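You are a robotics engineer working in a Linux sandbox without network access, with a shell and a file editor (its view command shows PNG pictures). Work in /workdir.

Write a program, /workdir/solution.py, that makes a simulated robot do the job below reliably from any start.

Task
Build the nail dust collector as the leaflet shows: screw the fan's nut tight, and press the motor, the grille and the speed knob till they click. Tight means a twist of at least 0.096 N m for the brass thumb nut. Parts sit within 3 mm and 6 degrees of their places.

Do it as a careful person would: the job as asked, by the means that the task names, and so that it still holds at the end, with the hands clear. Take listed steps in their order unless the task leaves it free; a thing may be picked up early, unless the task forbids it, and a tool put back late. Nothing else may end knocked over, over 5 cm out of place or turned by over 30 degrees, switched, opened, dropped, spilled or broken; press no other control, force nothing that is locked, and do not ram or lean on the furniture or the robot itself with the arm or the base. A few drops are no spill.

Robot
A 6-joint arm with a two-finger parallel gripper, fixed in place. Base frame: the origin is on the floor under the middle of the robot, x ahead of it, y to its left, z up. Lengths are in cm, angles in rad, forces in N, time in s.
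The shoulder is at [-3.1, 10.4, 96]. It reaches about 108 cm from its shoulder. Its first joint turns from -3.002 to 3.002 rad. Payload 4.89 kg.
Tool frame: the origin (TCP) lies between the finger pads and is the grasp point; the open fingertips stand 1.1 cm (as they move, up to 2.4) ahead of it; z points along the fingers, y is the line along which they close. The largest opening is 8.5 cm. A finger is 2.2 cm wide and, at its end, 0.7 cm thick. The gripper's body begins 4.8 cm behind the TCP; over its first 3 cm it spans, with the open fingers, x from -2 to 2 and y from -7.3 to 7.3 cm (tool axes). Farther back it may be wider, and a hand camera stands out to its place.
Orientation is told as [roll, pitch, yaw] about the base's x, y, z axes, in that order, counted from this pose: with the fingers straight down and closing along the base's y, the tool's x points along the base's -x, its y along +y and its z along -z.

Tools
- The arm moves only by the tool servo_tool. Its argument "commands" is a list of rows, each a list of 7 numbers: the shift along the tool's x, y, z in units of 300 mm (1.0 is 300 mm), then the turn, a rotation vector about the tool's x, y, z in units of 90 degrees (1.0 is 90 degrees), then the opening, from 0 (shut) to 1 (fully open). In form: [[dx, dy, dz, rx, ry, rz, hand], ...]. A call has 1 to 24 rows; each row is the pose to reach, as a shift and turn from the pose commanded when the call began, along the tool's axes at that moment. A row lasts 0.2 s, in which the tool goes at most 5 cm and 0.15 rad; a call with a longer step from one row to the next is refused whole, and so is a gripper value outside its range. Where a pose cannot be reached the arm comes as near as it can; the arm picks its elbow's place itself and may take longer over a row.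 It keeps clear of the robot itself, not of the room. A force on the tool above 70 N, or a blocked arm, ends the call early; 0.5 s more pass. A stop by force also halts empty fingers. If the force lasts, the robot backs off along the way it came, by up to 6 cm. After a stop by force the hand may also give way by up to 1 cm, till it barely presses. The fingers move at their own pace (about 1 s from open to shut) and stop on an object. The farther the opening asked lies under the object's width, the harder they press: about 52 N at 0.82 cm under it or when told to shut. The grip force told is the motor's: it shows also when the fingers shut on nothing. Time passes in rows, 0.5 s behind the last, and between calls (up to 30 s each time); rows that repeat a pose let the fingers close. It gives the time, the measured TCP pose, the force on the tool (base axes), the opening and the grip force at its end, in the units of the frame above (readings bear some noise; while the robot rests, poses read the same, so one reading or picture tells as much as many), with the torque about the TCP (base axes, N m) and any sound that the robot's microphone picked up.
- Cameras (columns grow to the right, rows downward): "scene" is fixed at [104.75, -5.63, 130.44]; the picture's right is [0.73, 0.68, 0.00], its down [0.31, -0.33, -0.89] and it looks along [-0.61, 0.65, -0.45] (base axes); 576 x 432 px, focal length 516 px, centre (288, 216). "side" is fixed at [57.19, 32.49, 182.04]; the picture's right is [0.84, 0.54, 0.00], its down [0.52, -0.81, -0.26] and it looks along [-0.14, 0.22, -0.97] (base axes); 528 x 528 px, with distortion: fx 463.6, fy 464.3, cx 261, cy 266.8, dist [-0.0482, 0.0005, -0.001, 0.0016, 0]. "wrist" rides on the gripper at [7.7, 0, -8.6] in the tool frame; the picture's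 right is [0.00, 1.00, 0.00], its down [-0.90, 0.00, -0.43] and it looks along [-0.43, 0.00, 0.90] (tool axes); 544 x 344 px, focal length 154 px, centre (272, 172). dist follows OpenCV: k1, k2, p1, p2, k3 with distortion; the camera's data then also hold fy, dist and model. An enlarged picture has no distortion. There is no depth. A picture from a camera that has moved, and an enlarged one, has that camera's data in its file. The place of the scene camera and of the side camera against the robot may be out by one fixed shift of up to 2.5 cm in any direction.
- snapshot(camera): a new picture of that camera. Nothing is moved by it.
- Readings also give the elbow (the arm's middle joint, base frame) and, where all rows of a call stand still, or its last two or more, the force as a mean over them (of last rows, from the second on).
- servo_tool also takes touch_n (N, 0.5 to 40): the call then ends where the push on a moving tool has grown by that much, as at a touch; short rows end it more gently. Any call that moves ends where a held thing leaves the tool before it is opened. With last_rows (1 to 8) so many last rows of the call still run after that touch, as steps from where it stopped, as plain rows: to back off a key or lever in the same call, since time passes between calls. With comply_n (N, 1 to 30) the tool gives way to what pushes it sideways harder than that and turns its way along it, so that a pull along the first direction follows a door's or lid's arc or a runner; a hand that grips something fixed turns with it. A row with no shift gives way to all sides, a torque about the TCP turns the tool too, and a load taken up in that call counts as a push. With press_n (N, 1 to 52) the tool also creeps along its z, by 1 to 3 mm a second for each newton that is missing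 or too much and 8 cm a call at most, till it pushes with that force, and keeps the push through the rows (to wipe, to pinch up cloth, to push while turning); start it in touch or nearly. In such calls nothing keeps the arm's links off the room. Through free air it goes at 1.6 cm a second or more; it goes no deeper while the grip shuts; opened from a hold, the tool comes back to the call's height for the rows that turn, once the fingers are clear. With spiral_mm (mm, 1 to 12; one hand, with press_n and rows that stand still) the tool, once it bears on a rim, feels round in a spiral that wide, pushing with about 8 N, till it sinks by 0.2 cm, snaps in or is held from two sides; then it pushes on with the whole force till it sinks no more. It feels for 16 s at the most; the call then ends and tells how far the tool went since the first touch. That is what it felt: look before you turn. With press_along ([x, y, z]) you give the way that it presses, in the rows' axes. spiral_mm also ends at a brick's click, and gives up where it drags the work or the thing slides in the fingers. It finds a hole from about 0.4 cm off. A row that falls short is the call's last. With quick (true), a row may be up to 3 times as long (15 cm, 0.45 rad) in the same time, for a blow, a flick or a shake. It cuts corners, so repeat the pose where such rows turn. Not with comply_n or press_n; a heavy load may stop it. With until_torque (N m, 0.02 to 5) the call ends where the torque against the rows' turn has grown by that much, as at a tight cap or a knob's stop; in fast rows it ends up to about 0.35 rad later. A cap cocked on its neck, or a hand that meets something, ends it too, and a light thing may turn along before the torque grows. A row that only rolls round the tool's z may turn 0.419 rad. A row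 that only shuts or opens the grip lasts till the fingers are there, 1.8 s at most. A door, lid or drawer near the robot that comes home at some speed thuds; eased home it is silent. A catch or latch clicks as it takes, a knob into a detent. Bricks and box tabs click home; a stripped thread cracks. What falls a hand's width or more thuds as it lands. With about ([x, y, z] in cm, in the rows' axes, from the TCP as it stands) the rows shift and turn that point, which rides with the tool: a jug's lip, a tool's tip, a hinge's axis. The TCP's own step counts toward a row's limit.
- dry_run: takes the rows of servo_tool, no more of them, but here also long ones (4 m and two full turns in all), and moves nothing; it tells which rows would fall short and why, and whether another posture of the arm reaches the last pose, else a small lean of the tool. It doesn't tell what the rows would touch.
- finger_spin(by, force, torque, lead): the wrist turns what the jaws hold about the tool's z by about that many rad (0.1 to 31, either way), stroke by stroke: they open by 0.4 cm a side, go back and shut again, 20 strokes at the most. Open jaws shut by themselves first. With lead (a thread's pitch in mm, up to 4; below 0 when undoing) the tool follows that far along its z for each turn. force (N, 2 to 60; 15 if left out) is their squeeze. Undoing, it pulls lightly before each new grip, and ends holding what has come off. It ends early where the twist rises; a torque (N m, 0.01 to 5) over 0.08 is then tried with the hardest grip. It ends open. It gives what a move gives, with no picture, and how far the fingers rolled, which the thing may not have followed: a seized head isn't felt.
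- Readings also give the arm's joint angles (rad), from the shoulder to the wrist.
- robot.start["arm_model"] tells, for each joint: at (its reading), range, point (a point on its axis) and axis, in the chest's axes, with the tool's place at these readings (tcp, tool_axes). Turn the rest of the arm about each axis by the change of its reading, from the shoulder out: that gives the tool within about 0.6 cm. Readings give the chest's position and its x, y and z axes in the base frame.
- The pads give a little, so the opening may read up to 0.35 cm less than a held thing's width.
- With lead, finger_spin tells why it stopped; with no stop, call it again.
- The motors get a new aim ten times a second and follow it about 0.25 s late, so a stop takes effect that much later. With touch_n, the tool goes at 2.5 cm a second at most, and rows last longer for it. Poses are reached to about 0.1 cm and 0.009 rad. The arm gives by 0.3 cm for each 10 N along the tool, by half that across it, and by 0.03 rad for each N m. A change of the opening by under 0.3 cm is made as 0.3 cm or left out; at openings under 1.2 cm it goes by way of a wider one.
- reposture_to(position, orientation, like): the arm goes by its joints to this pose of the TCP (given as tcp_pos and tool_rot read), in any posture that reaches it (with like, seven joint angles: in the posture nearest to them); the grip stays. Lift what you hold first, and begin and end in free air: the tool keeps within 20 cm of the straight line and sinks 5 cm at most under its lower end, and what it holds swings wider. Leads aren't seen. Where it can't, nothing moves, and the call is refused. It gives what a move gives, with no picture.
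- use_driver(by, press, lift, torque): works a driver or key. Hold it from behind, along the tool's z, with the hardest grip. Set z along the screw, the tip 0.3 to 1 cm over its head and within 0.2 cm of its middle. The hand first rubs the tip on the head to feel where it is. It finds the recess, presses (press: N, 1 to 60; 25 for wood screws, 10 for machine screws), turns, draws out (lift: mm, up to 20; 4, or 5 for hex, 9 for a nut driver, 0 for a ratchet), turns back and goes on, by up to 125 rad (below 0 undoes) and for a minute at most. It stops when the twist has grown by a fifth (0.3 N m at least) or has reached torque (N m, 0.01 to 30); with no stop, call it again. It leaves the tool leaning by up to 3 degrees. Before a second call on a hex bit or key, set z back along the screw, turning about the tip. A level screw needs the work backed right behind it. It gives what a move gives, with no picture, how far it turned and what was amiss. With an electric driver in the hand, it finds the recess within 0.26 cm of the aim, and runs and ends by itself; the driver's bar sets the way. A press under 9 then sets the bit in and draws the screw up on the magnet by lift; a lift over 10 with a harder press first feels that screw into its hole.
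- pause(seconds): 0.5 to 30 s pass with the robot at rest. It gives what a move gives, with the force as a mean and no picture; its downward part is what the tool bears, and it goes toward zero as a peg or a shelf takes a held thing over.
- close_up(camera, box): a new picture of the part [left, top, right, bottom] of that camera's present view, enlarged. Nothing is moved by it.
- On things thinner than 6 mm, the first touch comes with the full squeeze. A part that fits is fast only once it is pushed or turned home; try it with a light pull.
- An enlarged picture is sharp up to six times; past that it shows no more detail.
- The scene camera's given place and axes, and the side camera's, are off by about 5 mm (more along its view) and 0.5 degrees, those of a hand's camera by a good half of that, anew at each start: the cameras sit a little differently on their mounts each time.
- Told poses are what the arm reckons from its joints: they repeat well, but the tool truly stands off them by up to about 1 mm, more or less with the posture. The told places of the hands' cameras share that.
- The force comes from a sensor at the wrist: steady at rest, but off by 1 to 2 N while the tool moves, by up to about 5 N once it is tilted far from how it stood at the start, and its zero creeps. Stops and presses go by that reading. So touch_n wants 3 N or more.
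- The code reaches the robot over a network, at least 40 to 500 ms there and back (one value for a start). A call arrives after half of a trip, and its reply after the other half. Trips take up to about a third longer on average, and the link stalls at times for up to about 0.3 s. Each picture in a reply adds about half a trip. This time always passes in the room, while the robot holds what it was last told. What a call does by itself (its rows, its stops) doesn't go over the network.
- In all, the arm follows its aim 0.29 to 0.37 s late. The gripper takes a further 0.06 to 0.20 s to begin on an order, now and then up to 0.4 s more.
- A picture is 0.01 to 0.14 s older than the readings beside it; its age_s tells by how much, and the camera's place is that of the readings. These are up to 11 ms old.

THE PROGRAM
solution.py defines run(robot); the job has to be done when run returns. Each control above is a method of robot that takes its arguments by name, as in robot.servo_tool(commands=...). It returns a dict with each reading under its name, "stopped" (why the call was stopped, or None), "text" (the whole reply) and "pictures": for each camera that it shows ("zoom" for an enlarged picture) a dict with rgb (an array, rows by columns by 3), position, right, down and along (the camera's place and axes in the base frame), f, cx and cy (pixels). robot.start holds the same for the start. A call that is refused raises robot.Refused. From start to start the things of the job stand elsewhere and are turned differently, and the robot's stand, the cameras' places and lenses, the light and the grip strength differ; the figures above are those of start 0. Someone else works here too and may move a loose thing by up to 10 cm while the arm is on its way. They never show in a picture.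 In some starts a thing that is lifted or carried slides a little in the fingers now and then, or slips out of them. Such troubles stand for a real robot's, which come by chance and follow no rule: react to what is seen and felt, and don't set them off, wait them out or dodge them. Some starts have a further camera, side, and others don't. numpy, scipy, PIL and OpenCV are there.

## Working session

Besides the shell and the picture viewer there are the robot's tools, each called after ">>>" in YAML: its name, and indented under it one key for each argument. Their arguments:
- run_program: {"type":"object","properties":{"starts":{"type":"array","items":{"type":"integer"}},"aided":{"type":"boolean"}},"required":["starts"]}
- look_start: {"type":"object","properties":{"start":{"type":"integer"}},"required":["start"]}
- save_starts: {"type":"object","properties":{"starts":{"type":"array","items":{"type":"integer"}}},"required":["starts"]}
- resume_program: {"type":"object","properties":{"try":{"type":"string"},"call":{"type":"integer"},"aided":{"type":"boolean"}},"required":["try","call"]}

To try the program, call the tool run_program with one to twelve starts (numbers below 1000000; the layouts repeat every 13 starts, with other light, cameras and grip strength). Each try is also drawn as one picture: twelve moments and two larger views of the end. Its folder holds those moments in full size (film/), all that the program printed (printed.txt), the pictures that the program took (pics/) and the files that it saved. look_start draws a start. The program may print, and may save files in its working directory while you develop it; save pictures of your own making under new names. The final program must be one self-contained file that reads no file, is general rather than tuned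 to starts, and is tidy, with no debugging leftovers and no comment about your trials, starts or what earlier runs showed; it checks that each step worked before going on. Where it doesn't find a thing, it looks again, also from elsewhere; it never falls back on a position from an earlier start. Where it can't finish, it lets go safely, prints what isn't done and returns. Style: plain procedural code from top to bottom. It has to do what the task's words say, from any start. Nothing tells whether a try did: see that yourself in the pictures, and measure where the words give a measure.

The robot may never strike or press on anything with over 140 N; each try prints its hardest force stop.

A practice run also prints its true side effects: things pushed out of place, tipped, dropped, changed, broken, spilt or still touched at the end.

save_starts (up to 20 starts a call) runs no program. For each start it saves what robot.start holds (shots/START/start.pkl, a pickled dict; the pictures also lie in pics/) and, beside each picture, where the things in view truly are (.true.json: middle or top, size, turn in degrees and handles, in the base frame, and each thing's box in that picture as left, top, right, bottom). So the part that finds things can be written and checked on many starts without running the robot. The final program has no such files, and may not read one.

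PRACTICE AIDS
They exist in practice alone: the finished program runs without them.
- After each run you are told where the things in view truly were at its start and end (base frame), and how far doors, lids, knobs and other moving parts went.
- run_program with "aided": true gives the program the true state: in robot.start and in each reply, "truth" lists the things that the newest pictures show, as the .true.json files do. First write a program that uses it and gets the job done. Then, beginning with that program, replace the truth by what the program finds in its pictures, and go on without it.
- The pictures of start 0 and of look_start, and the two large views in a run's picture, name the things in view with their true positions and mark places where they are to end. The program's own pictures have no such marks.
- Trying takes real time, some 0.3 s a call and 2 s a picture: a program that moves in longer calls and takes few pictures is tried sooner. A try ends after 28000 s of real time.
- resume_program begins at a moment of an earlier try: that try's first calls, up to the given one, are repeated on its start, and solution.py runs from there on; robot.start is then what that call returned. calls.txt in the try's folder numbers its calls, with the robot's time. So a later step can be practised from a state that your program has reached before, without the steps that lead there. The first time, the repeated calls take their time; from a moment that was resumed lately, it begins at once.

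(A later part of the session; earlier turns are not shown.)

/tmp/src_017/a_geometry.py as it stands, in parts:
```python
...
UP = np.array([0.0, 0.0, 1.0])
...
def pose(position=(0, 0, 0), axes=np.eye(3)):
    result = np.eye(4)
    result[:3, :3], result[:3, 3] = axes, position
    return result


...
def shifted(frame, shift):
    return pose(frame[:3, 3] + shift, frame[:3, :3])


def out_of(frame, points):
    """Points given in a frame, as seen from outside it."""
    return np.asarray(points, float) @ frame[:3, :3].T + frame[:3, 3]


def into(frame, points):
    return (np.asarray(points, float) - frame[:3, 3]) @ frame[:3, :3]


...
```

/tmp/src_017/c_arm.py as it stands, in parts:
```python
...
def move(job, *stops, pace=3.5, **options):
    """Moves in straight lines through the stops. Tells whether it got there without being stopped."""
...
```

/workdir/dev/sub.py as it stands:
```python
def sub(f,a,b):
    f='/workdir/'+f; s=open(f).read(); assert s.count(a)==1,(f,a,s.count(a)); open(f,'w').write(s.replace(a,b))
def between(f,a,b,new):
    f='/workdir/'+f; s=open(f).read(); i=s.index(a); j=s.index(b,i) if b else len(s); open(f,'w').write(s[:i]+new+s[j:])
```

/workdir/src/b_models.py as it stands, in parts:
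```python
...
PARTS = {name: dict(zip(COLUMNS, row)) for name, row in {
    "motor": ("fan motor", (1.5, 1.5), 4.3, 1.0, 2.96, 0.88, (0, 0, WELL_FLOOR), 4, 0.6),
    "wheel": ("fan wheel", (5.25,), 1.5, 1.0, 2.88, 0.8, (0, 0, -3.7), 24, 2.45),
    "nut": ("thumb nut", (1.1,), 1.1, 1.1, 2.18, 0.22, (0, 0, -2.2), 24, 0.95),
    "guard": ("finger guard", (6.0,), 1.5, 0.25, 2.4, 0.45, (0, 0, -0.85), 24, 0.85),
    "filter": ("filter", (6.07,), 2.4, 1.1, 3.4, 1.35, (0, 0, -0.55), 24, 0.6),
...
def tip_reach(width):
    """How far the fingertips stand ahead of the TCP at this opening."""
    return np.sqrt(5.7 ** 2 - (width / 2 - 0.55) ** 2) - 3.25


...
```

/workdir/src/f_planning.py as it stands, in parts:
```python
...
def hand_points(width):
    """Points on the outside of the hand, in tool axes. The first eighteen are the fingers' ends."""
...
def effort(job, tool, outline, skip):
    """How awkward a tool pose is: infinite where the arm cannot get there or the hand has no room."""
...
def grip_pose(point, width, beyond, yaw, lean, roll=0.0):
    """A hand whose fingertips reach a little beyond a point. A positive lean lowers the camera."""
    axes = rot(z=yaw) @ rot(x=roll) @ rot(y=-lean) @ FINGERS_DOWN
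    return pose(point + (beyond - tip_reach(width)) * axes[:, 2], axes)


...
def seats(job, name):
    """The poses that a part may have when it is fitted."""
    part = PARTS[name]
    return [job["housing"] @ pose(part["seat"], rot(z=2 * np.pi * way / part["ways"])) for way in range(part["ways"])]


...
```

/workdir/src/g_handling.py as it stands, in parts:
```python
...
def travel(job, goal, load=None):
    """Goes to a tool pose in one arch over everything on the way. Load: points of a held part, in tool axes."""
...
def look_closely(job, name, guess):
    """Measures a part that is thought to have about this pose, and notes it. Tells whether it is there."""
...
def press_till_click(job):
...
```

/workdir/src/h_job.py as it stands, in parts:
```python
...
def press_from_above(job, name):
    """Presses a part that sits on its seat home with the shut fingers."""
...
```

```bash
cd /workdir && cat dev/mkres.py; cat /tmp/body.py; cat dev/x_d.py dev/tap.py | head -150
```

```text
# usage: mkres.py RUN N_FITTED CATCHES BODYFILE  -> builds solution.py that resumes with the job state of that run
import sys,pickle,re,subprocess,json
exec(open('/workdir/dev/off.py').read())
run,nf,catches,body=sys.argv[1:5]; V,E=load(run)
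st=int(run.split('start')[1]); l=open(f'/workdir/runs/{run}/dev.txt').readline()
m=[float(x) for x in re.findall(r'-?\d+\.\d*',l.replace('float64',''))]; H=pose(m[:3],rot(z=m[3]))
w=next(v for v in V); 
try: lens=pickle.load(open(f'/workdir/shots/{st}/start.pkl','rb'))['pictures']['wrist']
except Exception: raise SystemExit('save_starts first')
state=dict(housing=H,mount=E['mount'],arm=E['arm'],places=E['places'])
def lit(x):
    if isinstance(x,dict): return '{'+','.join(f'{k!r}:{lit(v)}' for k,v in x.items())+'}'
    return f'np.array({np.asarray(x).tolist()})' if np.ndim(x) else repr(float(x))
tail=f'''
STATE={lit(state)}
def _run(robot):
    robot.start=dict(robot.start,pictures={{'wrist':dict(rgb=np.zeros({lens['rgb'].shape}),f={lens['f']},cx={lens['cx']},cy={lens['cy']})}})
    job={{"robot":robot,"board":BOARD_BOX,"grip":FULL_OPENING,"held width":None,"catches":{catches},"misses":0,"fitted":list(PARTS)[:{nf}],**pickle_copy(STATE)}}
    JOB.append(job); print('housing',job['housing'][:3,3],job['housing'][1,0]); record(job,robot.pause(seconds=.5)); job['grip']=job['width']
    body(job)
import copy; pickle_copy=copy.deepcopy
'''+open(body).read()
open('/workdir/dev/x_res.py','w').write(tail)
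subprocess.run('./build.sh dev/tap.py dev/truth.py dev/x_d.py dev/x_res.py',shell=True,cwd='/workdir')
def body(job):
    global VERBOSE
    look_closely(job,'knob',seats(job,'knob')[0])
    _p=press
    def show(job,force,**o):
        r=_p(job,force,**o); print('   press',force,'tips',into(job['housing'],out_of(job['tool'],(0,0,tip_reach(0)))),'axis',job['tool'][:3,2],job['force'],r['torque'],job['catches']); return r
    globals()['press']=show
    press_from_above(job,'knob')
    look_closely(job,'knob',seats(job,'knob')[0])
    handle(job,'knob'); look_closely(job,'knob',seats(job,'knob')[0]); print('done',job['catches'])

VERBOSE=False
def short(reply):
    skip = ('time','tcp_pos','tool_rot','ft_force','torque','gripper_width','grasp_force','joint','elbow','chest','mean force')
    t=' | '.join(l for l in reply['text'].splitlines() if not l.startswith(skip))
    if 'changed by as much as was asked' in t and 'heard' not in t: return 'touch'
    return t[:260]
def tell(job, reply, what):
    job['truth'] = reply.get('truth', job.get('truth'))
    s=short(reply)
    if s and s!='touch': print(f"    [{job['robot'].n}] {what} F={np.round(job['force'],1)} w={job['width']} {s}")
_refit,_recognise,_look,_pick,_pih,_lower,_press,_plan,_survey,_run,_fh,_record=refit,recognise,look_closely,pick,pose_in_hand,lower_onto,press,plan,survey,run,find_housing,record
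def mark(views,name,F,q,phase):
    for v in views:
        for l in LOG:
            if l['n']==v['n']: l.update(name=name,F=F,q=q,tag=f"{name} {phase} q{q:.2f}",phase=phase)
def loc(job,F): return np.round(into(job['housing'],F[:3,3]),2)
def refit(job,name,views,frame,*a):
    F,q=_refit(job,name,views,frame,*a); job['last']=(F,q,views)
    if job.get('phase') in('pre','hand'): mark(views[-1:],name,F,q,job['phase'])
    return F,q
def look_closely(job,name,guess):
    job['phase']='look'; ok=_look(job,name,guess); F=job['places'][name] if ok else job['last'][0]; views=job['last'][2]
    q=_refit(job,name,views,F,.02,.005,FINE[-2:])[1]; mark(views,name,F,q,'look')
    t=job['robot'].truth and true_of(job,WORD[name])
    for l in LOG[-2:]: l['guess']=guess
    print(f"[{job['robot'].n}] {name} look {ok} q{q:.2f} at {loc(job,F)} slant {slant(F):.2f}",('err',np.round(out_of(F,PARTS[name]['height']/2*UP)-t['centre'],2),t['tilt']) if t else '')
    return ok
def plan(job,name):
    g,goals,final=_plan(job,name)
    print('  plan',None if g is None else f"lean {np.degrees(np.arccos(min(1,-g[0][2,2]))):.0f} roll {posture(job,g[0])['roll']:.1f} w {g[1]}",'final' if final else 'REST')
    return g,goals,final
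def pick(job,name,*a):
    job['phase']='pre'; h=_pick(job,name,*a); print(f"  [{job['robot'].n}] pick {'ok' if h is not None else 'FAILED'} preq {job['last'][1]:.2f} w {job['width']}"); return h
def pose_in_hand(job,name,held):
    job['phase']='hand'; h=_pih(job,name,held); LOG[-1]['held']=held
    print(f"  [{job['robot'].n}] hand q{job['last'][1]:.2f}",'POOR' if h is held else f"{np.round(h[:3,3]-held[:3,3],2)} {np.round(rotvec(h[:3,:3]@held[:3,:3].T),3)}"); return h
def lower_onto(job,name,held,*a):
    job['carrying']=name; h=_lower(job,name,held,*a); job['h']=h; job['carrying']=None
    print(f"  [{job['robot'].n}] touch",'' if holding(job) else 'LOST', f"{loc(job,job['tool']@h)} F {np.round(job['force'],1)}"); return h
def press(job,force,**o):
    r=_press(job,force,**o)
    if force>1 and job.get('h') is not None: print(f"  [{job['robot'].n}] press {force} {o or ''} {loc(job,job['tool']@job['h'])} F {np.round(job['force'],1)}")
    return r
def survey(job,st,wanted,last):
    job['phase']='survey'; n=len(LOG); k=0
    for g in _survey(job,st,wanted,last):
        if k==0:
            for l in LOG[n:]: l.update(phase='survey',name=wanted,last=last,fitted=list(job['fitted']),places=dict(job['places']))
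        print(f"[{job['robot'].n}] survey{len(st)} {wanted} #{k} {loc(job,g)} {slant(g):.2f}"); k+=1
        yield g
_comb=comb
def comb(job,name,spot):
    job['phase']='comb'; R=_comb(job,name,spot); print(f"[{job['robot'].n}] comb {name} {np.round(spot)}",[(loc(job,g),round(slant(g),2)) for g in R]); return R
_ch=check_housing
def check_housing(job):
    b=job['housing']; _ch(job); print('  check_housing',np.round(into(b,job['housing'][:3,3]),2),round(job['housing'][1,0]-b[1,0],3))
def record(job,reply):
    r=_record(job,reply); job['force']=np.array(reply.get('mean force',reply['ft_force']),float)
    if 'fingers rolled' in reply: print(f"  [{job['robot'].n}] spin tips {loc(job,job['tool'])-[0,0,tip_reach(2.2)]} {short(reply)}")
    return r
JOB=[]
def find_housing(job):
    JOB.append(job); ok=_fh(job); print('housing',ok and (job['housing'][:3,3],round(job['housing'][1,0],4),job['mount'][:3,3]-CAMERA_MOUNT[:3,3])); return ok
def run(robot):
    import io,contextlib,traceback
    buf=io.StringIO()
    try:
        with contextlib.redirect_stdout(buf): _run(Tap(robot))
    except Exception: buf.write(traceback.format_exc())
    try:
        T=robot.snapshot(camera='wrist').get('truth'); TT={n:next((t for t in T or [] if w in t['name']),None) for n,w in {**WORD,'housing':'housing'}.items()}
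        if TT['housing']: buf.write('END '+str(TT['housing']['centre'])+str(TT['housing']['yaw'])+' '+' '.join(f"{n}{np.round(np.array(t['centre'])-TT['housing']['centre']-[0,2.28,2.6],2)}{t['tilt']}" for n,t in TT.items() if t and n!='housing')+'\n')
    except Exception: pass
    open('dev.txt','w').write(buf.getvalue())
    job=JOB[-1]; dump(dict(H=job.get('housing'),mount=job['mount'],arm=job['arm'],places=job['places'])); JOB.clear(); LOG.clear()
    print([l for l in buf.getvalue().splitlines() if not l.startswith('END')][-1],job['robot'].n)


# ================= DEV ONLY =================
import pickle as _pk, time as _tm
np.set_printoptions(precision=3, suppress=True, linewidth=200)
LOG = []
_send, _photo, _fit = send, photo, fit
VERBOSE = True
def short(reply):
    skip = ('time','tcp_pos','tool_rot','ft_force','torque','gripper_width','grasp_force','joint','elbow','chest','mean force')
    return ' | '.join(l.replace("the force on the tool changed by as much as was asked; the commanded pose now lies on the row's line, as far along as the tool got",'touch') for l in reply['text'].splitlines() if not l.startswith(skip))
def tell(job, reply, what):
    job['truth'] = reply.get('truth', job.get('truth'))
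    if VERBOSE or reply['stopped'] or short(reply):
        print(f"  [{job['robot'].n}] t={reply['time']:.0f} {what} p={job['tool'][:3,3]} F={job['force']} w={job['width']} gf={reply['grasp_force']} {short(reply)}")
def send(job, poses, **o):
    r = _send(job, poses, **o)
    e = job['tool'][:3,3]-poses[-1][:3,3]; a = rotvec(job['tool'][:3,:3]@poses[-1][:3,:3].T)
    tell(job, r, f"servo{len(poses)} { {k:v for k,v in o.items() if k!='press_along'} or ''} e={np.round(e,2)} a={length(a):.3f}")
    return r
def photo(job, points):
    v = _photo(job, points)
    v['n'] = job['robot'].n
    v['truth'] = job['robot'].truth
    LOG.append({k: x for k, x in v.items() if k != 'colours'})
    return v
class Tap:
    def __init__(s, robot): s.r = robot; s.n = 0; s.start = robot.start; s.Refused = robot.Refused; s.truth = robot.start.get('truth')
    def __getattr__(s, k):
        f = getattr(s.r, k)
        def g(**kw):
            s.n += 1
            out = f(**kw)
            if out.get('truth'): s.truth = out['truth']
            return out
        return g
def overlay(job, view, shape, frame):
    im = view['rgb'].copy(); eye = camera_of(job, view)[:3,3]
    P = out_of(frame, visible_edges(shape, into(frame, eye))[:,:3]); keep = np.ones(len(P), bool)
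    if shape['blocks'] or shape['drums']:
        for f, o in view['blockers']: keep &= ~hidden(o, into(f, P), into(f, eye))
    if 'housing' in job: keep &= ~hidden_by_housing(job['housing'], P, eye)
    for u in project(job, view, P[keep]):
        if abs(u).max() < 3000: cv2.circle(im, tuple(np.round(u*16).astype(int).tolist()), 16, (255,0,0), -1, cv2.LINE_AA, 4)
    return im
def dump(extra=None):
    _pk.dump(dict(views=LOG, extra=extra), open('log.pkl', 'wb'))
def new_job(robot):
    job = {'robot': Tap(robot), 'clicks': 0, 'grip': 8.5, 'mount': CAMERA_MOUNT.copy()}
    job['arm'] = arm_lengths(robot.start['arm_model'], robot.start['chest position'])
    record(job, robot.start)
    return job
def true_of(job, word):
    return next((t for t in job['robot'].truth if word in t['name']), None)
```

```bash
cd /workdir && tail -60 runs/021_start49/dev.txt | cut -c1-220; sed -n 195,215p runs/021_start49/calls.txt
```

```text
  [245] press 36  [8.15 4.88 1.3 ] F [-1.8 -1.5 32.8]
  [246] press 52  [8.17 4.89 1.29] F [-1.4 -0.2 48.8]
  [247] press 52  [8.18 4.89 1.29] F [-1.5  0.  53.1]
[253] knob look True q0.84 at [8.29 5.07 0.06] slant 0.00 ('err', array([-0.09,  0.11, -0.16]), 0)
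  [256] press 20  [8.15 4.86 1.3 ] F [-2.3 -3.1 15.1]
  [257] press 36  [8.15 4.87 1.29] F [-2.4 -3.8 33. ]
  [258] press 52  [8.16 4.87 1.29] F [-1.7 -1.5 48.8]
  [259] press 52  [8.17 4.87 1.29] F [-1.5 -0.4 52.6]
[265] knob look True q0.84 at [8.26 5.08 0.09] slant 0.00 ('err', array([-0.11,  0.13, -0.12]), 0)
  [268] press 20  [8.19 4.87 1.31] F [-2. -3. 15.]
  [269] press 36  [8.2  4.87 1.3 ] F [-2.3 -2.8 32.9]
  [270] press 52  [8.21 4.88 1.3 ] F [-1.6 -1.2 48.8]
  [271] press 52  [8.21 4.88 1.3 ] F [-1.5 -0.3 52.7]
[277] knob look True q0.84 at [8.3  5.12 0.07] slant 0.00 ('err', array([-0.07,  0.17, -0.15]), 0)
  [280] press 20  [8.19 4.97 1.32] F [-2.7 -2.6 15.3]
  [281] press 36  [8.19 4.99 1.31] F [-2.2 -1.6 32.8]
  [282] press 52  [8.21 4.99 1.31] F [-1.7 -0.5 49.1]
  [283] press 52  [8.21 4.98 1.31] F [-1.6 -0.2 53.1]
[289] knob look True q0.88 at [8.29 5.11 0.09] slant 0.00 ('err', array([-0.09,  0.15, -0.12]), 0)
  [292] press 20  [8.16 4.92 1.32] F [-2.2 -3.  15. ]
  [293] press 36  [8.17 4.93 1.31] F [-2.2 -2.3 33. ]
  [294] press 52  [8.19 4.93 1.32] F [-1.6 -0.7 49. ]
  [295] press 52  [8.19 4.93 1.32] F [-1.5 -0.3 52.8]
[301] knob look True q0.87 at [8.31 5.14 0.07] slant 0.00 ('err', array([-0.07,  0.09, -0.14]), 0)
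  [304] press 20  [8.24 4.94 1.34] F [-2.1 -4.  15.1]
  [305] press 36  [8.24 4.94 1.33] F [-2.2 -3.6 32.9]
  [306] press 52  [8.26 4.95 1.33] F [-1.5 -0.8 48.8]
  [307] press 52  [8.27 4.95 1.33] F [-1.4  0.2 52.7]
[313] knob look True q0.83 at [8.3  5.12 0.11] slant 0.00 ('err', array([-0.07,  0.06, -0.1 ]), 0)
  [316] press 20  [8.21 4.92 1.32] F [-2.  -3.  15.1]
  [317] press 36  [8.22 4.91 1.31] F [-2.  -2.  32.8]
  [318] press 52  [8.23 4.93 1.31] F [-0.5 -0.4 48.2]
  [319] press 52  [8.22 4.92 1.31] F [-0.2 -0.1 52.5]
[325] knob look True q0.89 at [8.35 5.1  0.09] slant 0.00 ('err', array([-0.03,  0.04, -0.12]), 0)
  [328] press 20  [8.27 4.94 1.34] F [-1.2 -2.3 15. ]
  [329] press 36  [8.27 4.95 1.33] F [-0.5 -1.2 32.6]
  [330] press 52  [8.29 4.94 1.32] F [-0.3 -0.1 48.9]
  [331] press 52  [8.29 4.94 1.32] F [ 1.1  0.6 52.7]
[337] knob look True q0.76 at [8.32 5.1  0.1 ] slant 0.00 ('err', array([-0.06,  0.04, -0.12]), 0)
  [340] press 20  [8.21 4.9  1.32] F [-2.2 -3.2 14.9]
  [341] press 36  [8.23 4.89 1.31] F [-2.5 -3.9 33. ]
  [342] press 52  [8.23 4.9  1.31] F [-2.1 -2.8 49. ]
  [343] press 52  [8.24 4.9  1.31] F [-2.  -2.8 53.2]
[349] knob look True q0.84 at [8.35 5.14 0.14] slant 0.00 ('err', array([-0.02,  0.08, -0.08]), 0)
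  [352] press 20  [8.27 4.92 1.31] F [-1.9 -3.5 15. ]
  [353] press 36  [8.28 4.9  1.29] F [-2.  -4.1 32.9]
  [354] press 52  [8.3  4.91 1.3 ] F [-1.1 -2.6 49.4]
  [355] press 52  [8.29 4.91 1.29] F [-0.3 -2.2 52.9]
[361] knob look True q0.86 at [8.35 5.16 0.09] slant 0.00 ('err', array([-0.13,  0.1 , -0.12]), 0)
  [364] press 20  [8.22 4.97 1.32] F [-2.1 -3.2 15.3]
  [365] press 36  [8.23 4.98 1.31] F [-2.  -2.1 32.8]
  [366] press 52  [8.24 4.99 1.31] F [-1.4 -0.6 49.2]
  [367] press 52  [8.25 4.99 1.31] F [-1.3 -0.2 52.9]
[373] knob look True q0.83 at [8.36 5.12 0.15] slant 0.00 ('err', array([-0.12,  0.06, -0.06]), 0)
  [376] press 20  [8.24 4.93 1.31] F [-2.  -3.6 15.3]
  [377] press 36  [8.26 4.93 1.3 ] F [-2.1 -2.5 32.8]
  [378] press 52  [8.27 4.94 1.3 ] F [-1.4 -1.  48.9]
  [379] press 52  [8.28 4.94 1.3 ] F [-1.3 -0.3 52.9]
Not done: speed knob, wrist pad.
END [57.1, 63.5, 78.4]0.0 motor[ 0.    0.02 -3.4 ]0 wheel[ 0.1  -0.08 -2.9 ]0 nut[ 0.    0.02 -1.6 ]0 guard[ 0.1   0.02 -0.2 ]0 filter[0.1  0.02 0.6 ]0 grille[0.   0.02 1.1 ]0 knob[8.3  5.02 1.1 ]0 pad[ -4.3  -16.58  -5.
195 558.4 s servo_tool
196 558.7 s close_up
197 561.1 s servo_tool
198 563.0 s servo_tool
199 564.7 s servo_tool
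200 568.4 s servo_tool
201 570.0 s servo_tool
202 573.1 s servo_tool
203 573.3 s close_up
204 577.4 s servo_tool
205 577.6 s close_up
206 582.0 s servo_tool
207 584.0 s servo_tool
208 585.8 s servo_tool
209 587.7 s servo_tool
210 589.6 s servo_tool
211 591.4 s servo_tool
212 593.3 s servo_tool
213 595.0 s servo_tool
214 599.1 s servo_tool
215 599.4 s close_up
```

```bash
cd /workdir && python3 dev/mkres.py 021_start49 6 2 /tmp/body.py && tail -20 solution.py | cut -c1-160; grep -n "\[2[0-3][0-9]\]\|\[19[0-9]\]" runs/021_start49/dev.txt | head -30 | cut -c1-200
```

```text
    job=JOB[-1]; dump(dict(H=job.get('housing'),mount=job['mount'],arm=job['arm'],places=job['places'])); JOB.clear(); LOG.clear()
    print([l for l in buf.getvalue().splitlines() if not l.startswith('END')][-1],job['robot'].n)

STATE={'housing':np.array([[0.9999935200069984, 0.0035999922240050387, 0.0, 56.908], [-0.0035999922240050387, 0.9999935200069984, 0.0, 65.773], [0.0, 0.0, 1.0, 
def _run(robot):
    robot.start=dict(robot.start,pictures={'wrist':dict(rgb=np.zeros((344, 544, 3)),f=154.1,cx=272.0,cy=172.0)})
    job={"robot":robot,"board":BOARD_BOX,"grip":FULL_OPENING,"held width":None,"catches":2,"misses":0,"fitted":list(PARTS)[:6],**pickle_copy(STATE)}
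    JOB.append(job); print('housing',job['housing'][:3,3],job['housing'][1,0]); record(job,robot.pause(seconds=.5)); job['grip']=job['width']
    body(job)
import copy; pickle_copy=copy.deepcopy
def body(job):
    global VERBOSE
    look_closely(job,'knob',seats(job,'knob')[0])
    _p=press
    def show(job,force,**o):
        r=_p(job,force,**o); print('   press',force,'tips',into(job['housing'],out_of(job['tool'],(0,0,tip_reach(0)))),'axis',job['tool'][:3,2],job['force'],r['
    globals()['press']=show
    press_from_above(job,'knob')
    look_closely(job,'knob',seats(job,'knob')[0])
    handle(job,'knob'); look_closely(job,'knob',seats(job,'knob')[0]); print('done',job['catches'])
60:[190] grille look True q0.84 at [-0.03  0.01 -0.  ] slant 0.00 ('err', array([-0.12,  0.08, -0.07]), 0)
61:[194] knob look True q0.82 at [ 15.77 -15.12  -6.22] slant 0.00 ('err', array([-0.07,  0.1 , -0.04]), 0)
63:  [199] pick ok preq 0.87 w 2.03
65:  [200] touch LOST [8.26 5.1  3.33] F [ 0.2 -0.5 -0.4]
66:[205] knob look True q0.86 at [8.21 5.02 0.1 ] slant 0.00 ('err', array([-0.07,  0.06, -0.11]), 0)
67:  [208] press 20  [8.12 4.92 1.34] F [-0.4 -1.7 14.8]
68:  [209] press 36  [8.13 4.93 1.33] F [ 0.1 -0.5 32.2]
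69:  [210] press 52  [8.13 4.93 1.34] F [ 1.   1.6 48.2]
70:  [211] press 52  [8.13 4.93 1.33] F [ 1.3  2.4 52. ]
71:[217] knob look True q0.85 at [8.21 5.07 0.12] slant 0.00 ('err', array([-0.06,  0.12, -0.09]), 0)
72:  [220] press 20  [8.11 4.89 1.33] F [-2.3 -3.  15.2]
73:  [221] press 36  [8.11 4.89 1.33] F [-2.  -1.3 32.6]
74:  [222] press 52  [8.12 4.91 1.32] F [-1.6 -0.2 49. ]
75:  [223] press 52  [8.12 4.91 1.32] F [-1.9  0.2 53. ]
76:[229] knob look True q0.89 at [8.24 5.09 0.1 ] slant 0.00 ('err', array([-0.03,  0.13, -0.12]), 0)
77:  [232] press 20  [8.13 4.94 1.33] F [-2.1 -2.5 14.9]
78:  [233] press 36  [8.14 4.95 1.32] F [-2.2 -1.3 32.6]
79:  [234] press 52  [8.15 4.95 1.31] F [-1.9 -0.2 49.1]
80:  [235] press 52  [8.16 4.95 1.31] F [-1.9 -0.1 52.9]
```

>>> resume_program:
  try: "021_start49"
  call: 205
  aided: true

```text
start 49: the program ran to its end; ended at 647 s after 38 calls; force stops 0; side effects: none; picture: runs/023_start49/film.png
truly, at the start (base frame, cm): fan wheel middle [27.6, 47.4, 75.5], turned -147.0 degrees; finger guard middle [81.0, 66.5, 75.5], turned 0.0 degrees; pleated filter middle [30.8, 72.5, 76.0], turned -85.0 degrees; wrist pad middle [52.8, 49.2, 76.0], turned -179.0 degrees; fan motor middle [65.5, 40.6, 76.1], turned -72.0 degrees; brass thumb nut middle [42.6, 46.8, 75.3], turned 70.0 degrees; top grille middle [84.1, 49.4, 75.9], turned 119.0 degrees; speed knob middle [72.7, 50.5, 75.7], turned -90.0 degrees
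truly, at the end (base frame, cm): fan wheel middle [57.1, 65.6, 78.1], turned -147.0 degrees; finger guard middle [57.1, 65.7, 80.8], turned 0.0 degrees; pleated filter middle [57.1, 65.7, 81.6], turned -99.0 degrees; wrist pad middle [52.8, 49.2, 76.0], turned -179.0 degrees; fan motor middle [57.0, 65.7, 77.6], turned -90.0 degrees; brass thumb nut middle [57.0, 65.7, 79.4], turned 79.0 degrees; top grille middle [57.0, 65.7, 82.1], turned 134.0 degrees; speed knob middle [65.2, 70.7, 82.0], turned -47.0 degrees; dust collector housing middle [57.0, 63.4, 78.4], turned 0.0 degrees; brown parts board middle [57.0, 58.5, 74.4], turned 0.0 degrees; dust collector leaflet middle [66.1, 90.3, 87.3], turned -11.0 degrees
done 3 37
```

```bash
cd /workdir && cat runs/023_start49/dev.txt | cut -c1-220
```

```text
housing [56.908 65.773 80.937] -0.0035999922240050387
[5] knob look True q0.89 at [8.2  5.04 0.08] slant 0.00 ('err', array([-0.07,  0.08, -0.13]), 0)
   press 20 tips [8.115 4.904 2.049] axis [ 0.078  0.135 -0.988] [-1.9  -2.02 15.01] [-0.11, 0.16, 0.0] 2
   press 36 tips [8.105 4.906 2.044] axis [ 0.087  0.144 -0.986] [-1.83  0.01 32.46] [-0.12, 0.16, 0.01] 2
   press 52 tips [8.103 4.91  2.028] axis [ 0.094  0.15  -0.984] [-1.39  1.9  48.52] [-0.15, 0.18, 0.03] 2
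   press 52 tips [8.11  4.902 2.028] axis [ 0.093  0.151 -0.984] [-1.35  2.29 52.41] [-0.11, 0.19, 0.04] 2
   press 1 tips [8.186 4.99  2.108] axis [ 0.075  0.134 -0.988] [-1.52 -0.7  19.19] [0.02, 0.07, 0.0] 2
[17] knob look True q0.87 at [8.23 5.09 0.08] slant 0.00 ('err', array([-0.04,  0.13, -0.14]), 0)
  plan lean 7 roll -0.1 w 2.1 final
  [22] pick ok preq 0.76 w 2.17
  [25] hand q0.85 [ 0.   -0.   -0.04] [-0.002 -0.003  0.   ]
  [27] touch  [8.28 5.09 0.12] F [-0.1 -0.3  0. ]
  [28] press 7  [8.28 5.1  0.1 ] F [-0.9 -1.4  6.4]
   press 7 tips [8.274 5.093 0.817] axis [ 0.087  0.081 -0.993] [-0.92 -1.37  6.36] [0.02, 0.02, 0.01] 2
  [29] press 20  [8.29 5.1  0.09] F [-0.6 -0.4 16.8]
   press 20 tips [8.276 5.088 0.809] axis [ 0.092  0.087 -0.992] [-0.62 -0.38 16.75] [0.07, -0.03, 0.01] 2
    [30] servo5 {'press_n': 36} e=[-0.08 -0.02 -0.58] a=0.009 F=[-0.9  0.6 28.8] w=2.03 heard: snap
  [30] press 36  [ 8.23  5.09 -0.48] F [-0.9  0.6 28.8]
   press 36 tips [8.213 5.082 0.232] axis [ 0.099  0.093 -0.991] [-0.88  0.56 28.81] [0.12, -0.02, -0.03] 3
   press 1 tips [8.211 5.076 0.227] axis [ 0.085  0.082 -0.993] [-1.14 -0.69  8.71] [0.11, -0.09, -0.02] 3
[37] knob look True q0.87 at [ 8.22  5.06 -0.02] slant 0.00 ('err', array([-0.06,  0.1 , -0.14]), 0)
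done 3
END [57.0, 63.4, 78.4]0.0 motor[ 0.    0.02 -3.4 ]0 wheel[ 0.1  -0.08 -2.9 ]0 nut[ 0.    0.02 -1.6 ]0 guard[ 0.1   0.02 -0.2 ]0 filter[0.1  0.02 0.6 ]0 grille[0.   0.02 1.1 ]0 knob[8.2  5.02 1.  ]0 pad[ -4.2  -16.48  -5.
```

```bash
cd /workdir && for d in runs/020_* runs/017_* runs/019_*; do echo -n "$d: "; grep -A1 "heard: snap" $d/dev.txt | grep "press" | grep -v servo | sed -E 's/^ *\[[0-9]+\] press //; s/F \[ *[-0-9. ]+ +[-0-9.]+ +([-0-9.]+) *\]/F\1/' | tr '\n' '|' ; echo; done | cut -c1-220
```

```text
runs/020_start29: 36  [ 0.01  0.01 -5.59] F31.6|36  [-0.04  0.04 -0.25] F30.|20  [ 8.18  5.07 -0.05] F16.3|
runs/020_start30: 36  [ 0.08  0.04 -5.6 ] F31.7|52  [-0.    0.03 -0.45] F45.9|36  [8.23 5.09 0.01] F31.7|
runs/020_start32: 36  [ 0.04  0.04 -5.57] F31.8|52  [ 0.02  0.05 -0.27] F47.3|36  [ 8.28  5.08 -0.03] F32.2|
runs/020_start33: 36  [ 0.04  0.04 -5.59] F31.|36  [-0.01  0.07 -5.59] F30.4|52  [ 0.01  0.04 -0.49] F44.4|20  [8.17 5.12 0.02] F14.4|
runs/020_start34: 36  [ 0.02  0.02 -5.74] F29.1|36  [ 0.01  0.03 -0.23] F29.4|36  [ 8.21  5.06 -0.  ] F30.9|
runs/020_start35: 36  [ 0.04  0.01 -5.59] F31.4|36  [-0.03  0.   -0.26] F29.3|36  [ 8.21  5.07 -0.05] F31.4|
runs/020_start36: 20  [ 0.04  0.04 -5.6 ] F16.5|36  [ 0.01  0.02 -0.3 ] F29.1|20  [ 8.27  5.03 -0.02] F16.|
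runs/020_start37: 36  [ 0.06  0.02 -5.85] F29.2|36  [ 0.01 -0.03 -0.5 ] F26.7|36  [ 8.17  5.   -0.59] F27.2|
runs/020_start38: 20  [-0.01  0.04 -5.59] F15.4|52  [ 0.    0.04 -0.3 ] F47.3|36  [ 8.26  5.01 -0.01] F31.5|
runs/020_start39: 36  [ 0.01  0.02 -5.58] F31.5|36  [-0.    0.02 -0.24] F28.7|36  [8.26 5.   0.03] F30.6|
runs/020_start40: 36  [ 0.01  0.02 -5.56] F31.|36  [ 0.    0.02 -0.23] F29.2|36  [ 8.24  5.05 -0.02] F31.3|
runs/020_start41: 
runs/017_start10: 36  [ 0.04 -0.   -5.57] F30.9|36  [ 0.02  0.   -0.36] F28.5|
runs/017_start4: 36  [-0.01  0.02 -5.58] F31.|52  [ 0.04  0.05 -0.29] F46.1|20  [ 8.28  5.02 -0.01] F16.|
runs/017_start5: 36  [ 0.01  0.01 -5.58] F31.8|52  [ 0.01 -0.   -0.25] F47.7|20  [8.25 5.04 1.33] F15.3|
runs/017_start6: 36  [ 0.04  0.   -5.69] F31.3|
runs/017_start8: 36  [ 0.02  0.02 -5.57] F31.5|
runs/017_start9: 36  [ 0.04  0.01 -5.63] F30.8|36  [-0.05  0.04 -0.23] F29.8|
runs/019_start27: 20  [-0.01 -0.   -5.57] F15.7|36  [-0.02 -0.   -0.22] F29.6|20  [ 8.21  5.03 -0.01] F14.2|
runs/019_start31: 20  [ 0.03 -0.   -5.57] F16.2|36  [ 0.01  0.01 -0.25] F30.1|36  [ 8.2   5.1  -0.07] F31.8|
```

```bash
cd /workdir && python3 - <<'E'
exec(open('dev/sub.py').read())
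between('src/h_job.py','def press_from_above','def catches_undone','''def press_from_above(job, name):
    """Presses a part that sits on its seat home with the shut fingers. Leaning ones set their edge on its axis."""
    top, job["grip"] = out_of(job["places"][name], PARTS[name]["height"] * UP), 0
    options = [(abs(lean), grip_pose(top, 0, 0, yaw, 0.15 * lean) @ pose((-0.95 * lean, 0, 0)))
               for yaw in np.arange(12) * np.pi / 6 for lean in (0, 1, -1)]
    tool = min(options, key=lambda option: option[0] + effort(job, option[1], hand_points(0), name))[1]
    travel(job, shifted(tool, UP))
    move(job, shifted(tool, -0.5 * UP), pace=0.25, touch_n=4)
    press_till_click(job)
    move(job, shifted(job["tool"], 3 * UP), pace=1)


''')
E
cat > /tmp/body.py <<'E'
def body(job):
    look_closely(job,'knob',seats(job,'knob')[0])
    _p=press
    def show(job,force,**o):
        r=_p(job,force,**o); print('   press',force,'tips',into(job['housing'],out_of(job['tool'],(0,0,tip_reach(0)))),'axis',job['tool'][:3,2],job['force'],r['torque'],job['catches']); return r
    globals()['press']=show
    press_from_above(job,'knob')
    look_closely(job,'knob',seats(job,'knob')[0]); print('done',job['catches'])
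E
python3 dev/mkres.py 021_start49 6 2 /tmp/body.py; cat dev/sub.py; grep -n "def press_from_above" -A 14 src/h_job.py
```

```text
def sub(f,a,b):
    f='/workdir/'+f; s=open(f).read(); assert s.count(a)==1,(f,a,s.count(a)); open(f,'w').write(s.replace(a,b))
def between(f,a,b,new):
    f='/workdir/'+f; s=open(f).read(); i=s.index(a); j=s.index(b,i) if b else len(s); open(f,'w').write(s[:i]+new+s[j:])
42:def press_from_above(job, name):
43-    """Presses a part that sits on its seat home with the shut fingers. Leaning ones set their edge on its axis."""
44-    top, job["grip"] = out_of(job["places"][name], PARTS[name]["height"] * UP), 0
45-    options = [(abs(lean), grip_pose(top, 0, 0, yaw, 0.15 * lean) @ pose((-0.95 * lean, 0, 0)))
46-               for yaw in np.arange(12) * np.pi / 6 for lean in (0, 1, -1)]
47-    tool = min(options, key=lambda option: option[0] + effort(job, option[1], hand_points(0), name))[1]
48-    travel(job, shifted(tool, UP))
49-    move(job, shifted(tool, -0.5 * UP), pace=0.25, touch_n=4)
50-    press_till_click(job)
51-    move(job, shifted(job["tool"], 3 * UP), pace=1)
52-
53-
54-def catches_undone(job, names):
55-    """How many of the catches of these parts do not hold."""
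56-    return sum(name in SNAP_FITS for name in names) - job["catches"]
```

>>> resume_program:
  try: "021_start49"
  call: 205
  aided: true

```text
start 49: the program ran to its end; ended at 608 s after 16 calls; force stops 0; side effects: none; picture: runs/024_start49/film.png
truly, at the start (base frame, cm): fan wheel middle [27.6, 47.4, 75.5], turned -147.0 degrees; finger guard middle [81.0, 66.5, 75.5], turned 0.0 degrees; pleated filter middle [30.8, 72.5, 76.0], turned -85.0 degrees; wrist pad middle [52.8, 49.2, 76.0], turned -179.0 degrees; fan motor middle [65.5, 40.6, 76.1], turned -72.0 degrees; brass thumb nut middle [42.6, 46.8, 75.3], turned 70.0 degrees; top grille middle [84.1, 49.4, 75.9], turned 119.0 degrees; speed knob middle [72.7, 50.5, 75.7], turned -90.0 degrees
truly, at the end (base frame, cm): pleated filter middle [57.1, 65.7, 81.6], turned -99.0 degrees; wrist pad middle [52.8, 49.2, 76.0], turned -179.0 degrees; top grille middle [57.0, 65.7, 82.1], turned 135.0 degrees; speed knob middle [65.2, 70.7, 82.0], turned -56.0 degrees; dust collector housing middle [57.0, 63.4, 78.4], turned 0.0 degrees; brown parts board middle [57.0, 58.5, 74.4], turned 0.0 degrees; dust collector leaflet middle [66.1, 90.3, 87.3], turned -11.0 degrees
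done 3 15
```

```bash
cd /workdir && cat $(ls -d runs/*_start49 | tail -1)/dev.txt | cut -c1-220
```

```text
housing [56.908 65.773 80.937] -0.0035999922240050387
[5] knob look True q0.88 at [8.18 5.02 0.08] slant 0.00 ('err', array([-0.09,  0.06, -0.13]), 0)
   press 20 tips [8.638 5.782 2.12 ] axis [ 0.085  0.134 -0.987] [ 0.01  0.37 15.03] [-0.07, 0.06, -0.01] 2
    [9] servo5 {'press_n': 36} e=[-0.01  0.04 -0.09] a=0.012 F=[ 1.3  3.6 31.2] w=0.0 heard: snap
   press 36 tips [8.646 5.844 2.035] axis [ 0.093  0.143 -0.985] [ 1.27  3.57 31.15] [-0.03, 0.08, -0.01] 3
   press 1 tips [8.649 5.858 2.067] axis [ 0.077  0.128 -0.989] [ 0.15  0.65 10.41] [0.03, 0.03, -0.01] 3
[15] knob look True q0.87 at [ 8.2   5.06 -0.02] slant 0.00 ('err', array([-0.07,  0.1 , -0.14]), 0)
done 3
END [57.0, 63.4, 78.4]0.0 filter[0.1  0.02 0.6 ]0 grille[0.   0.02 1.1 ]0 knob[8.2  5.02 1.  ]0 pad[ -4.2  -16.48  -5.  ]0
```

```bash
cd /workdir && cat dev/drops.py | head -30; grep -h "LOST" runs/01[3-5]_*/dev.txt runs/020_*/dev.txt | cut -c1-100; grep -l "left the\|leaves\|slipped" runs/020_*/dev.txt; grep -h -B3 -A2 LOST runs/020_*/dev.txt | cut -c1-200 | head -60
```

```text
import sys,glob,re
for d in sorted(glob.glob(f'/workdir/runs/{sys.argv[1]}_start*'),key=lambda s:int(s.split('start')[1])):
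    L=open(d+'/dev.txt').read().splitlines(); out=[]
    for i,l in enumerate(L):
        m=re.match(r'\s+DROP (\w+)',l)
        if m or 'left the tool' in l:
            n=next((x for x in L[i:] if ' look ' in x),'')
            t=re.search(r'(\w+) look (\w+) q(\S+) at \[(.*?)\] slant (\S+) .*?(\d+)\)?$',n)
            if t: p=[float(v) for v in t[4].split()]; out.append(f"{'' if m else 'REAL '}{t[1]}({p[0]:.0f},{p[1]:.0f},{p[2]:.0f}){t[6]}{'' if t[2]=='True' else '?'}")
    print(d.split('_')[-1],' '.join(out))
  [36] touch LOST
  [110] touch LOST
  [49] touch LOST
  [142] touch LOST
  [64] touch LOST [-25.02  -6.64  -2.72] F [-1.8  1.  -0.3]
  [97] touch LOST [-0.01 -0.12  3.3 ] F [ 0.5  0.3 -0.7]
  [160] touch LOST [-14.76  -8.26   4.3 ] F [ 0.   0.6 -0.5]
  [177] touch LOST [-15.22  -9.88  -3.62] F [-0.3  0.9 -0.9]
  [239] touch LOST [-4.57 -1.74  2.96] F [ 0.5  0.4 -0.4]
  [68] touch LOST [-0.01 -0.02  0.12] F [-0.3 -0.6  0.6]
runs/020_start33/dev.txt
runs/020_start41/dev.txt
  plan lean 29 roll 0.2 w 2.96 REST
    [64] servo4  e=[ 0.02 -0.01 -0.01] a=0.000 F=[-1.8  1.  -0.3] w=0.0 stopped in row 4: the held thing left the tool; the commanded pose is now the measured one
  [64] pick ok preq 0.76 w 0.0
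  [64] touch LOST [-25.02  -6.64  -2.72] F [-1.8  1.  -0.3]
[71] survey3 motor #0 [-24.77  -6.27  -4.63] 1.67
[75] motor look True q0.75 at [-24.88  -6.42  -4.69] slant 1.60 ('err', array([-0.01,  0.1 ,  0.05]), 91)
--
  plan lean 0 roll -0.7 w 2.96 final
  [96] pick ok preq 0.78 w 2.94
    [97] servo14  e=[-0.02 -0.11 -0.  ] a=0.004 F=[ 0.5  0.3 -0.7] w=0.0 heard: thud | stopped in row 14: the held thing left the tool; the commanded pose is now the measured one
  [97] touch LOST [-0.01 -0.12  3.3 ] F [ 0.5  0.3 -0.7]
[104] survey3 motor #0 [2.31 3.09 2.61] 1.78
[108] motor look False q0.37 at [ 0.25  3.19 -5.03] slant 0.40 ('err', array([-0.06,  0.14,  1.15]), 90)
--
  plan lean 18 roll 1.4 w 0.8 REST
  [159] pick ok preq 0.70 w 0.71
    [160] servo18  e=[ 0.14 -0.01  0.18] a=0.008 F=[ 0.   0.6 -0.5] w=0.0 heard: thud | stopped in row 18: the held thing left the tool; the commanded pose is now the measured one
  [160] touch LOST [-14.76  -8.26   4.3 ] F [ 0.   0.6 -0.5]
[167] survey3 motor #0 [-15.26  -9.88  -6.15] 0.02
[171] motor look True q0.82 at [-15.26  -9.87  -6.22] slant 0.00 ('err', array([0.03, 0.08, 0.12]), 0)
  plan lean 0 roll 0.7 w 2.96 final
  [176] pick ok preq 0.85 w 2.91
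    [177] servo11  e=[-15.3   -9.75  -6.92] a=0.429 F=[-0.3  0.9 -0.9] w=0.81 stopped in row 1: the held thing left the tool; the commanded pose is now the measured one
  [177] touch LOST [-15.22  -9.88  -3.62] F [-0.3  0.9 -0.9]
[184] survey3 motor #0 [-14.97 -10.18  -6.1 ] 0.02
[188] motor look True q0.82 at [-15.02 -10.14  -6.21] slant 0.00 ('err', array([0.07, 0.11, 0.14]), 0)
--
    [238] servo5 {'press_n': 7, 'spiral_mm': 3} e=[0.28 0.07 0.02] a=0.018 F=[-0.3  0.6  5.9] w=2.91 the tool went since the first touch: [0.28, 0.07, 0.0]
  [238] press 7 {'spiral_mm': 3} [ 0.25  0.12 -4.87] F [-0.3  0.6  5.9]
    [239] servo16  e=[23.92  7.56  5.86] a=0.015 F=[ 0.5  0.4 -0.4] w=0.0 stopped in row 5: the held thing left the tool; the commanded pose is now the measured one
  [239] touch LOST [-4.57 -1.74  2.96] F [ 0.5  0.4 -0.4]
  check_housing [ 0.67  0.64 -0.  ] -0.014
[250] survey3 motor #0 [-11.83  12.92  -4.08] 1.61
--
  plan lean 0 roll -0.2 w 2.96 final
  [66] pick ok preq 0.81 w 2.92
    [68] servo15 {'touch_n': 12} e=[-0.   -0.02  4.28] a=0.005 F=[-0.3 -0.6  0.6] w=0.0 stopped in row 7: the held thing left the tool; the commanded pose is now the measured one
  [68] touch LOST [-0.01 -0.02  0.12] F [-0.3 -0.6  0.6]
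[75] survey3 motor #0 [ 29.87 -20.95  -4.34] 1.43
[79] motor look False q0.33 at [ 30.92 -21.02  -6.44] slant 0.99 ('err', array([ 29.14, -21.96,  -2.03]), 0)
```

```bash
cd /workdir && for f in $(grep -l "left the tool" runs/01[1-9]_*/dev.txt runs/02[01]_*/dev.txt); do awk -v f=$f '/ look /{split($0,a," "); nm=a[2]} /pick ok/{k++} /left the tool/{print f, nm, "pick#" k, $1}' $f; done; ls -d runs/01[1-9]_* runs/02[01]_* | wc -l
```

```text
runs/014_start3/dev.txt motor pick#1 [36]
runs/015_start10/dev.txt guard pick#4 [110]
runs/015_start5/dev.txt motor pick#2 [49]
runs/015_start9/dev.txt guard pick#6 [142]
runs/016_start1/dev.txt motor pick#1 [33]
runs/016_start2/dev.txt nut pick#9 [183]
runs/016_start3/dev.txt motor pick#2 [51]
runs/017_start9/dev.txt knob pick#23 [600]
runs/018_start28/dev.txt motor pick#1 [33]
runs/018_start28/dev.txt motor pick#2 [50]
runs/018_start28/dev.txt nut pick#9 [268]
runs/018_start28/dev.txt nut pick#9 [278]
runs/018_start28/dev.txt nut pick#9 [288]
runs/020_start33/dev.txt motor pick#2 [64]
runs/020_start33/dev.txt motor pick#5 [97]
runs/020_start33/dev.txt motor pick#6 [160]
runs/020_start33/dev.txt motor pick#7 [177]
runs/020_start33/dev.txt motor pick#9 [239]
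runs/020_start41/dev.txt motor pick#3 [68]
runs/021_start47/dev.txt nut pick#7 [327]
60
```

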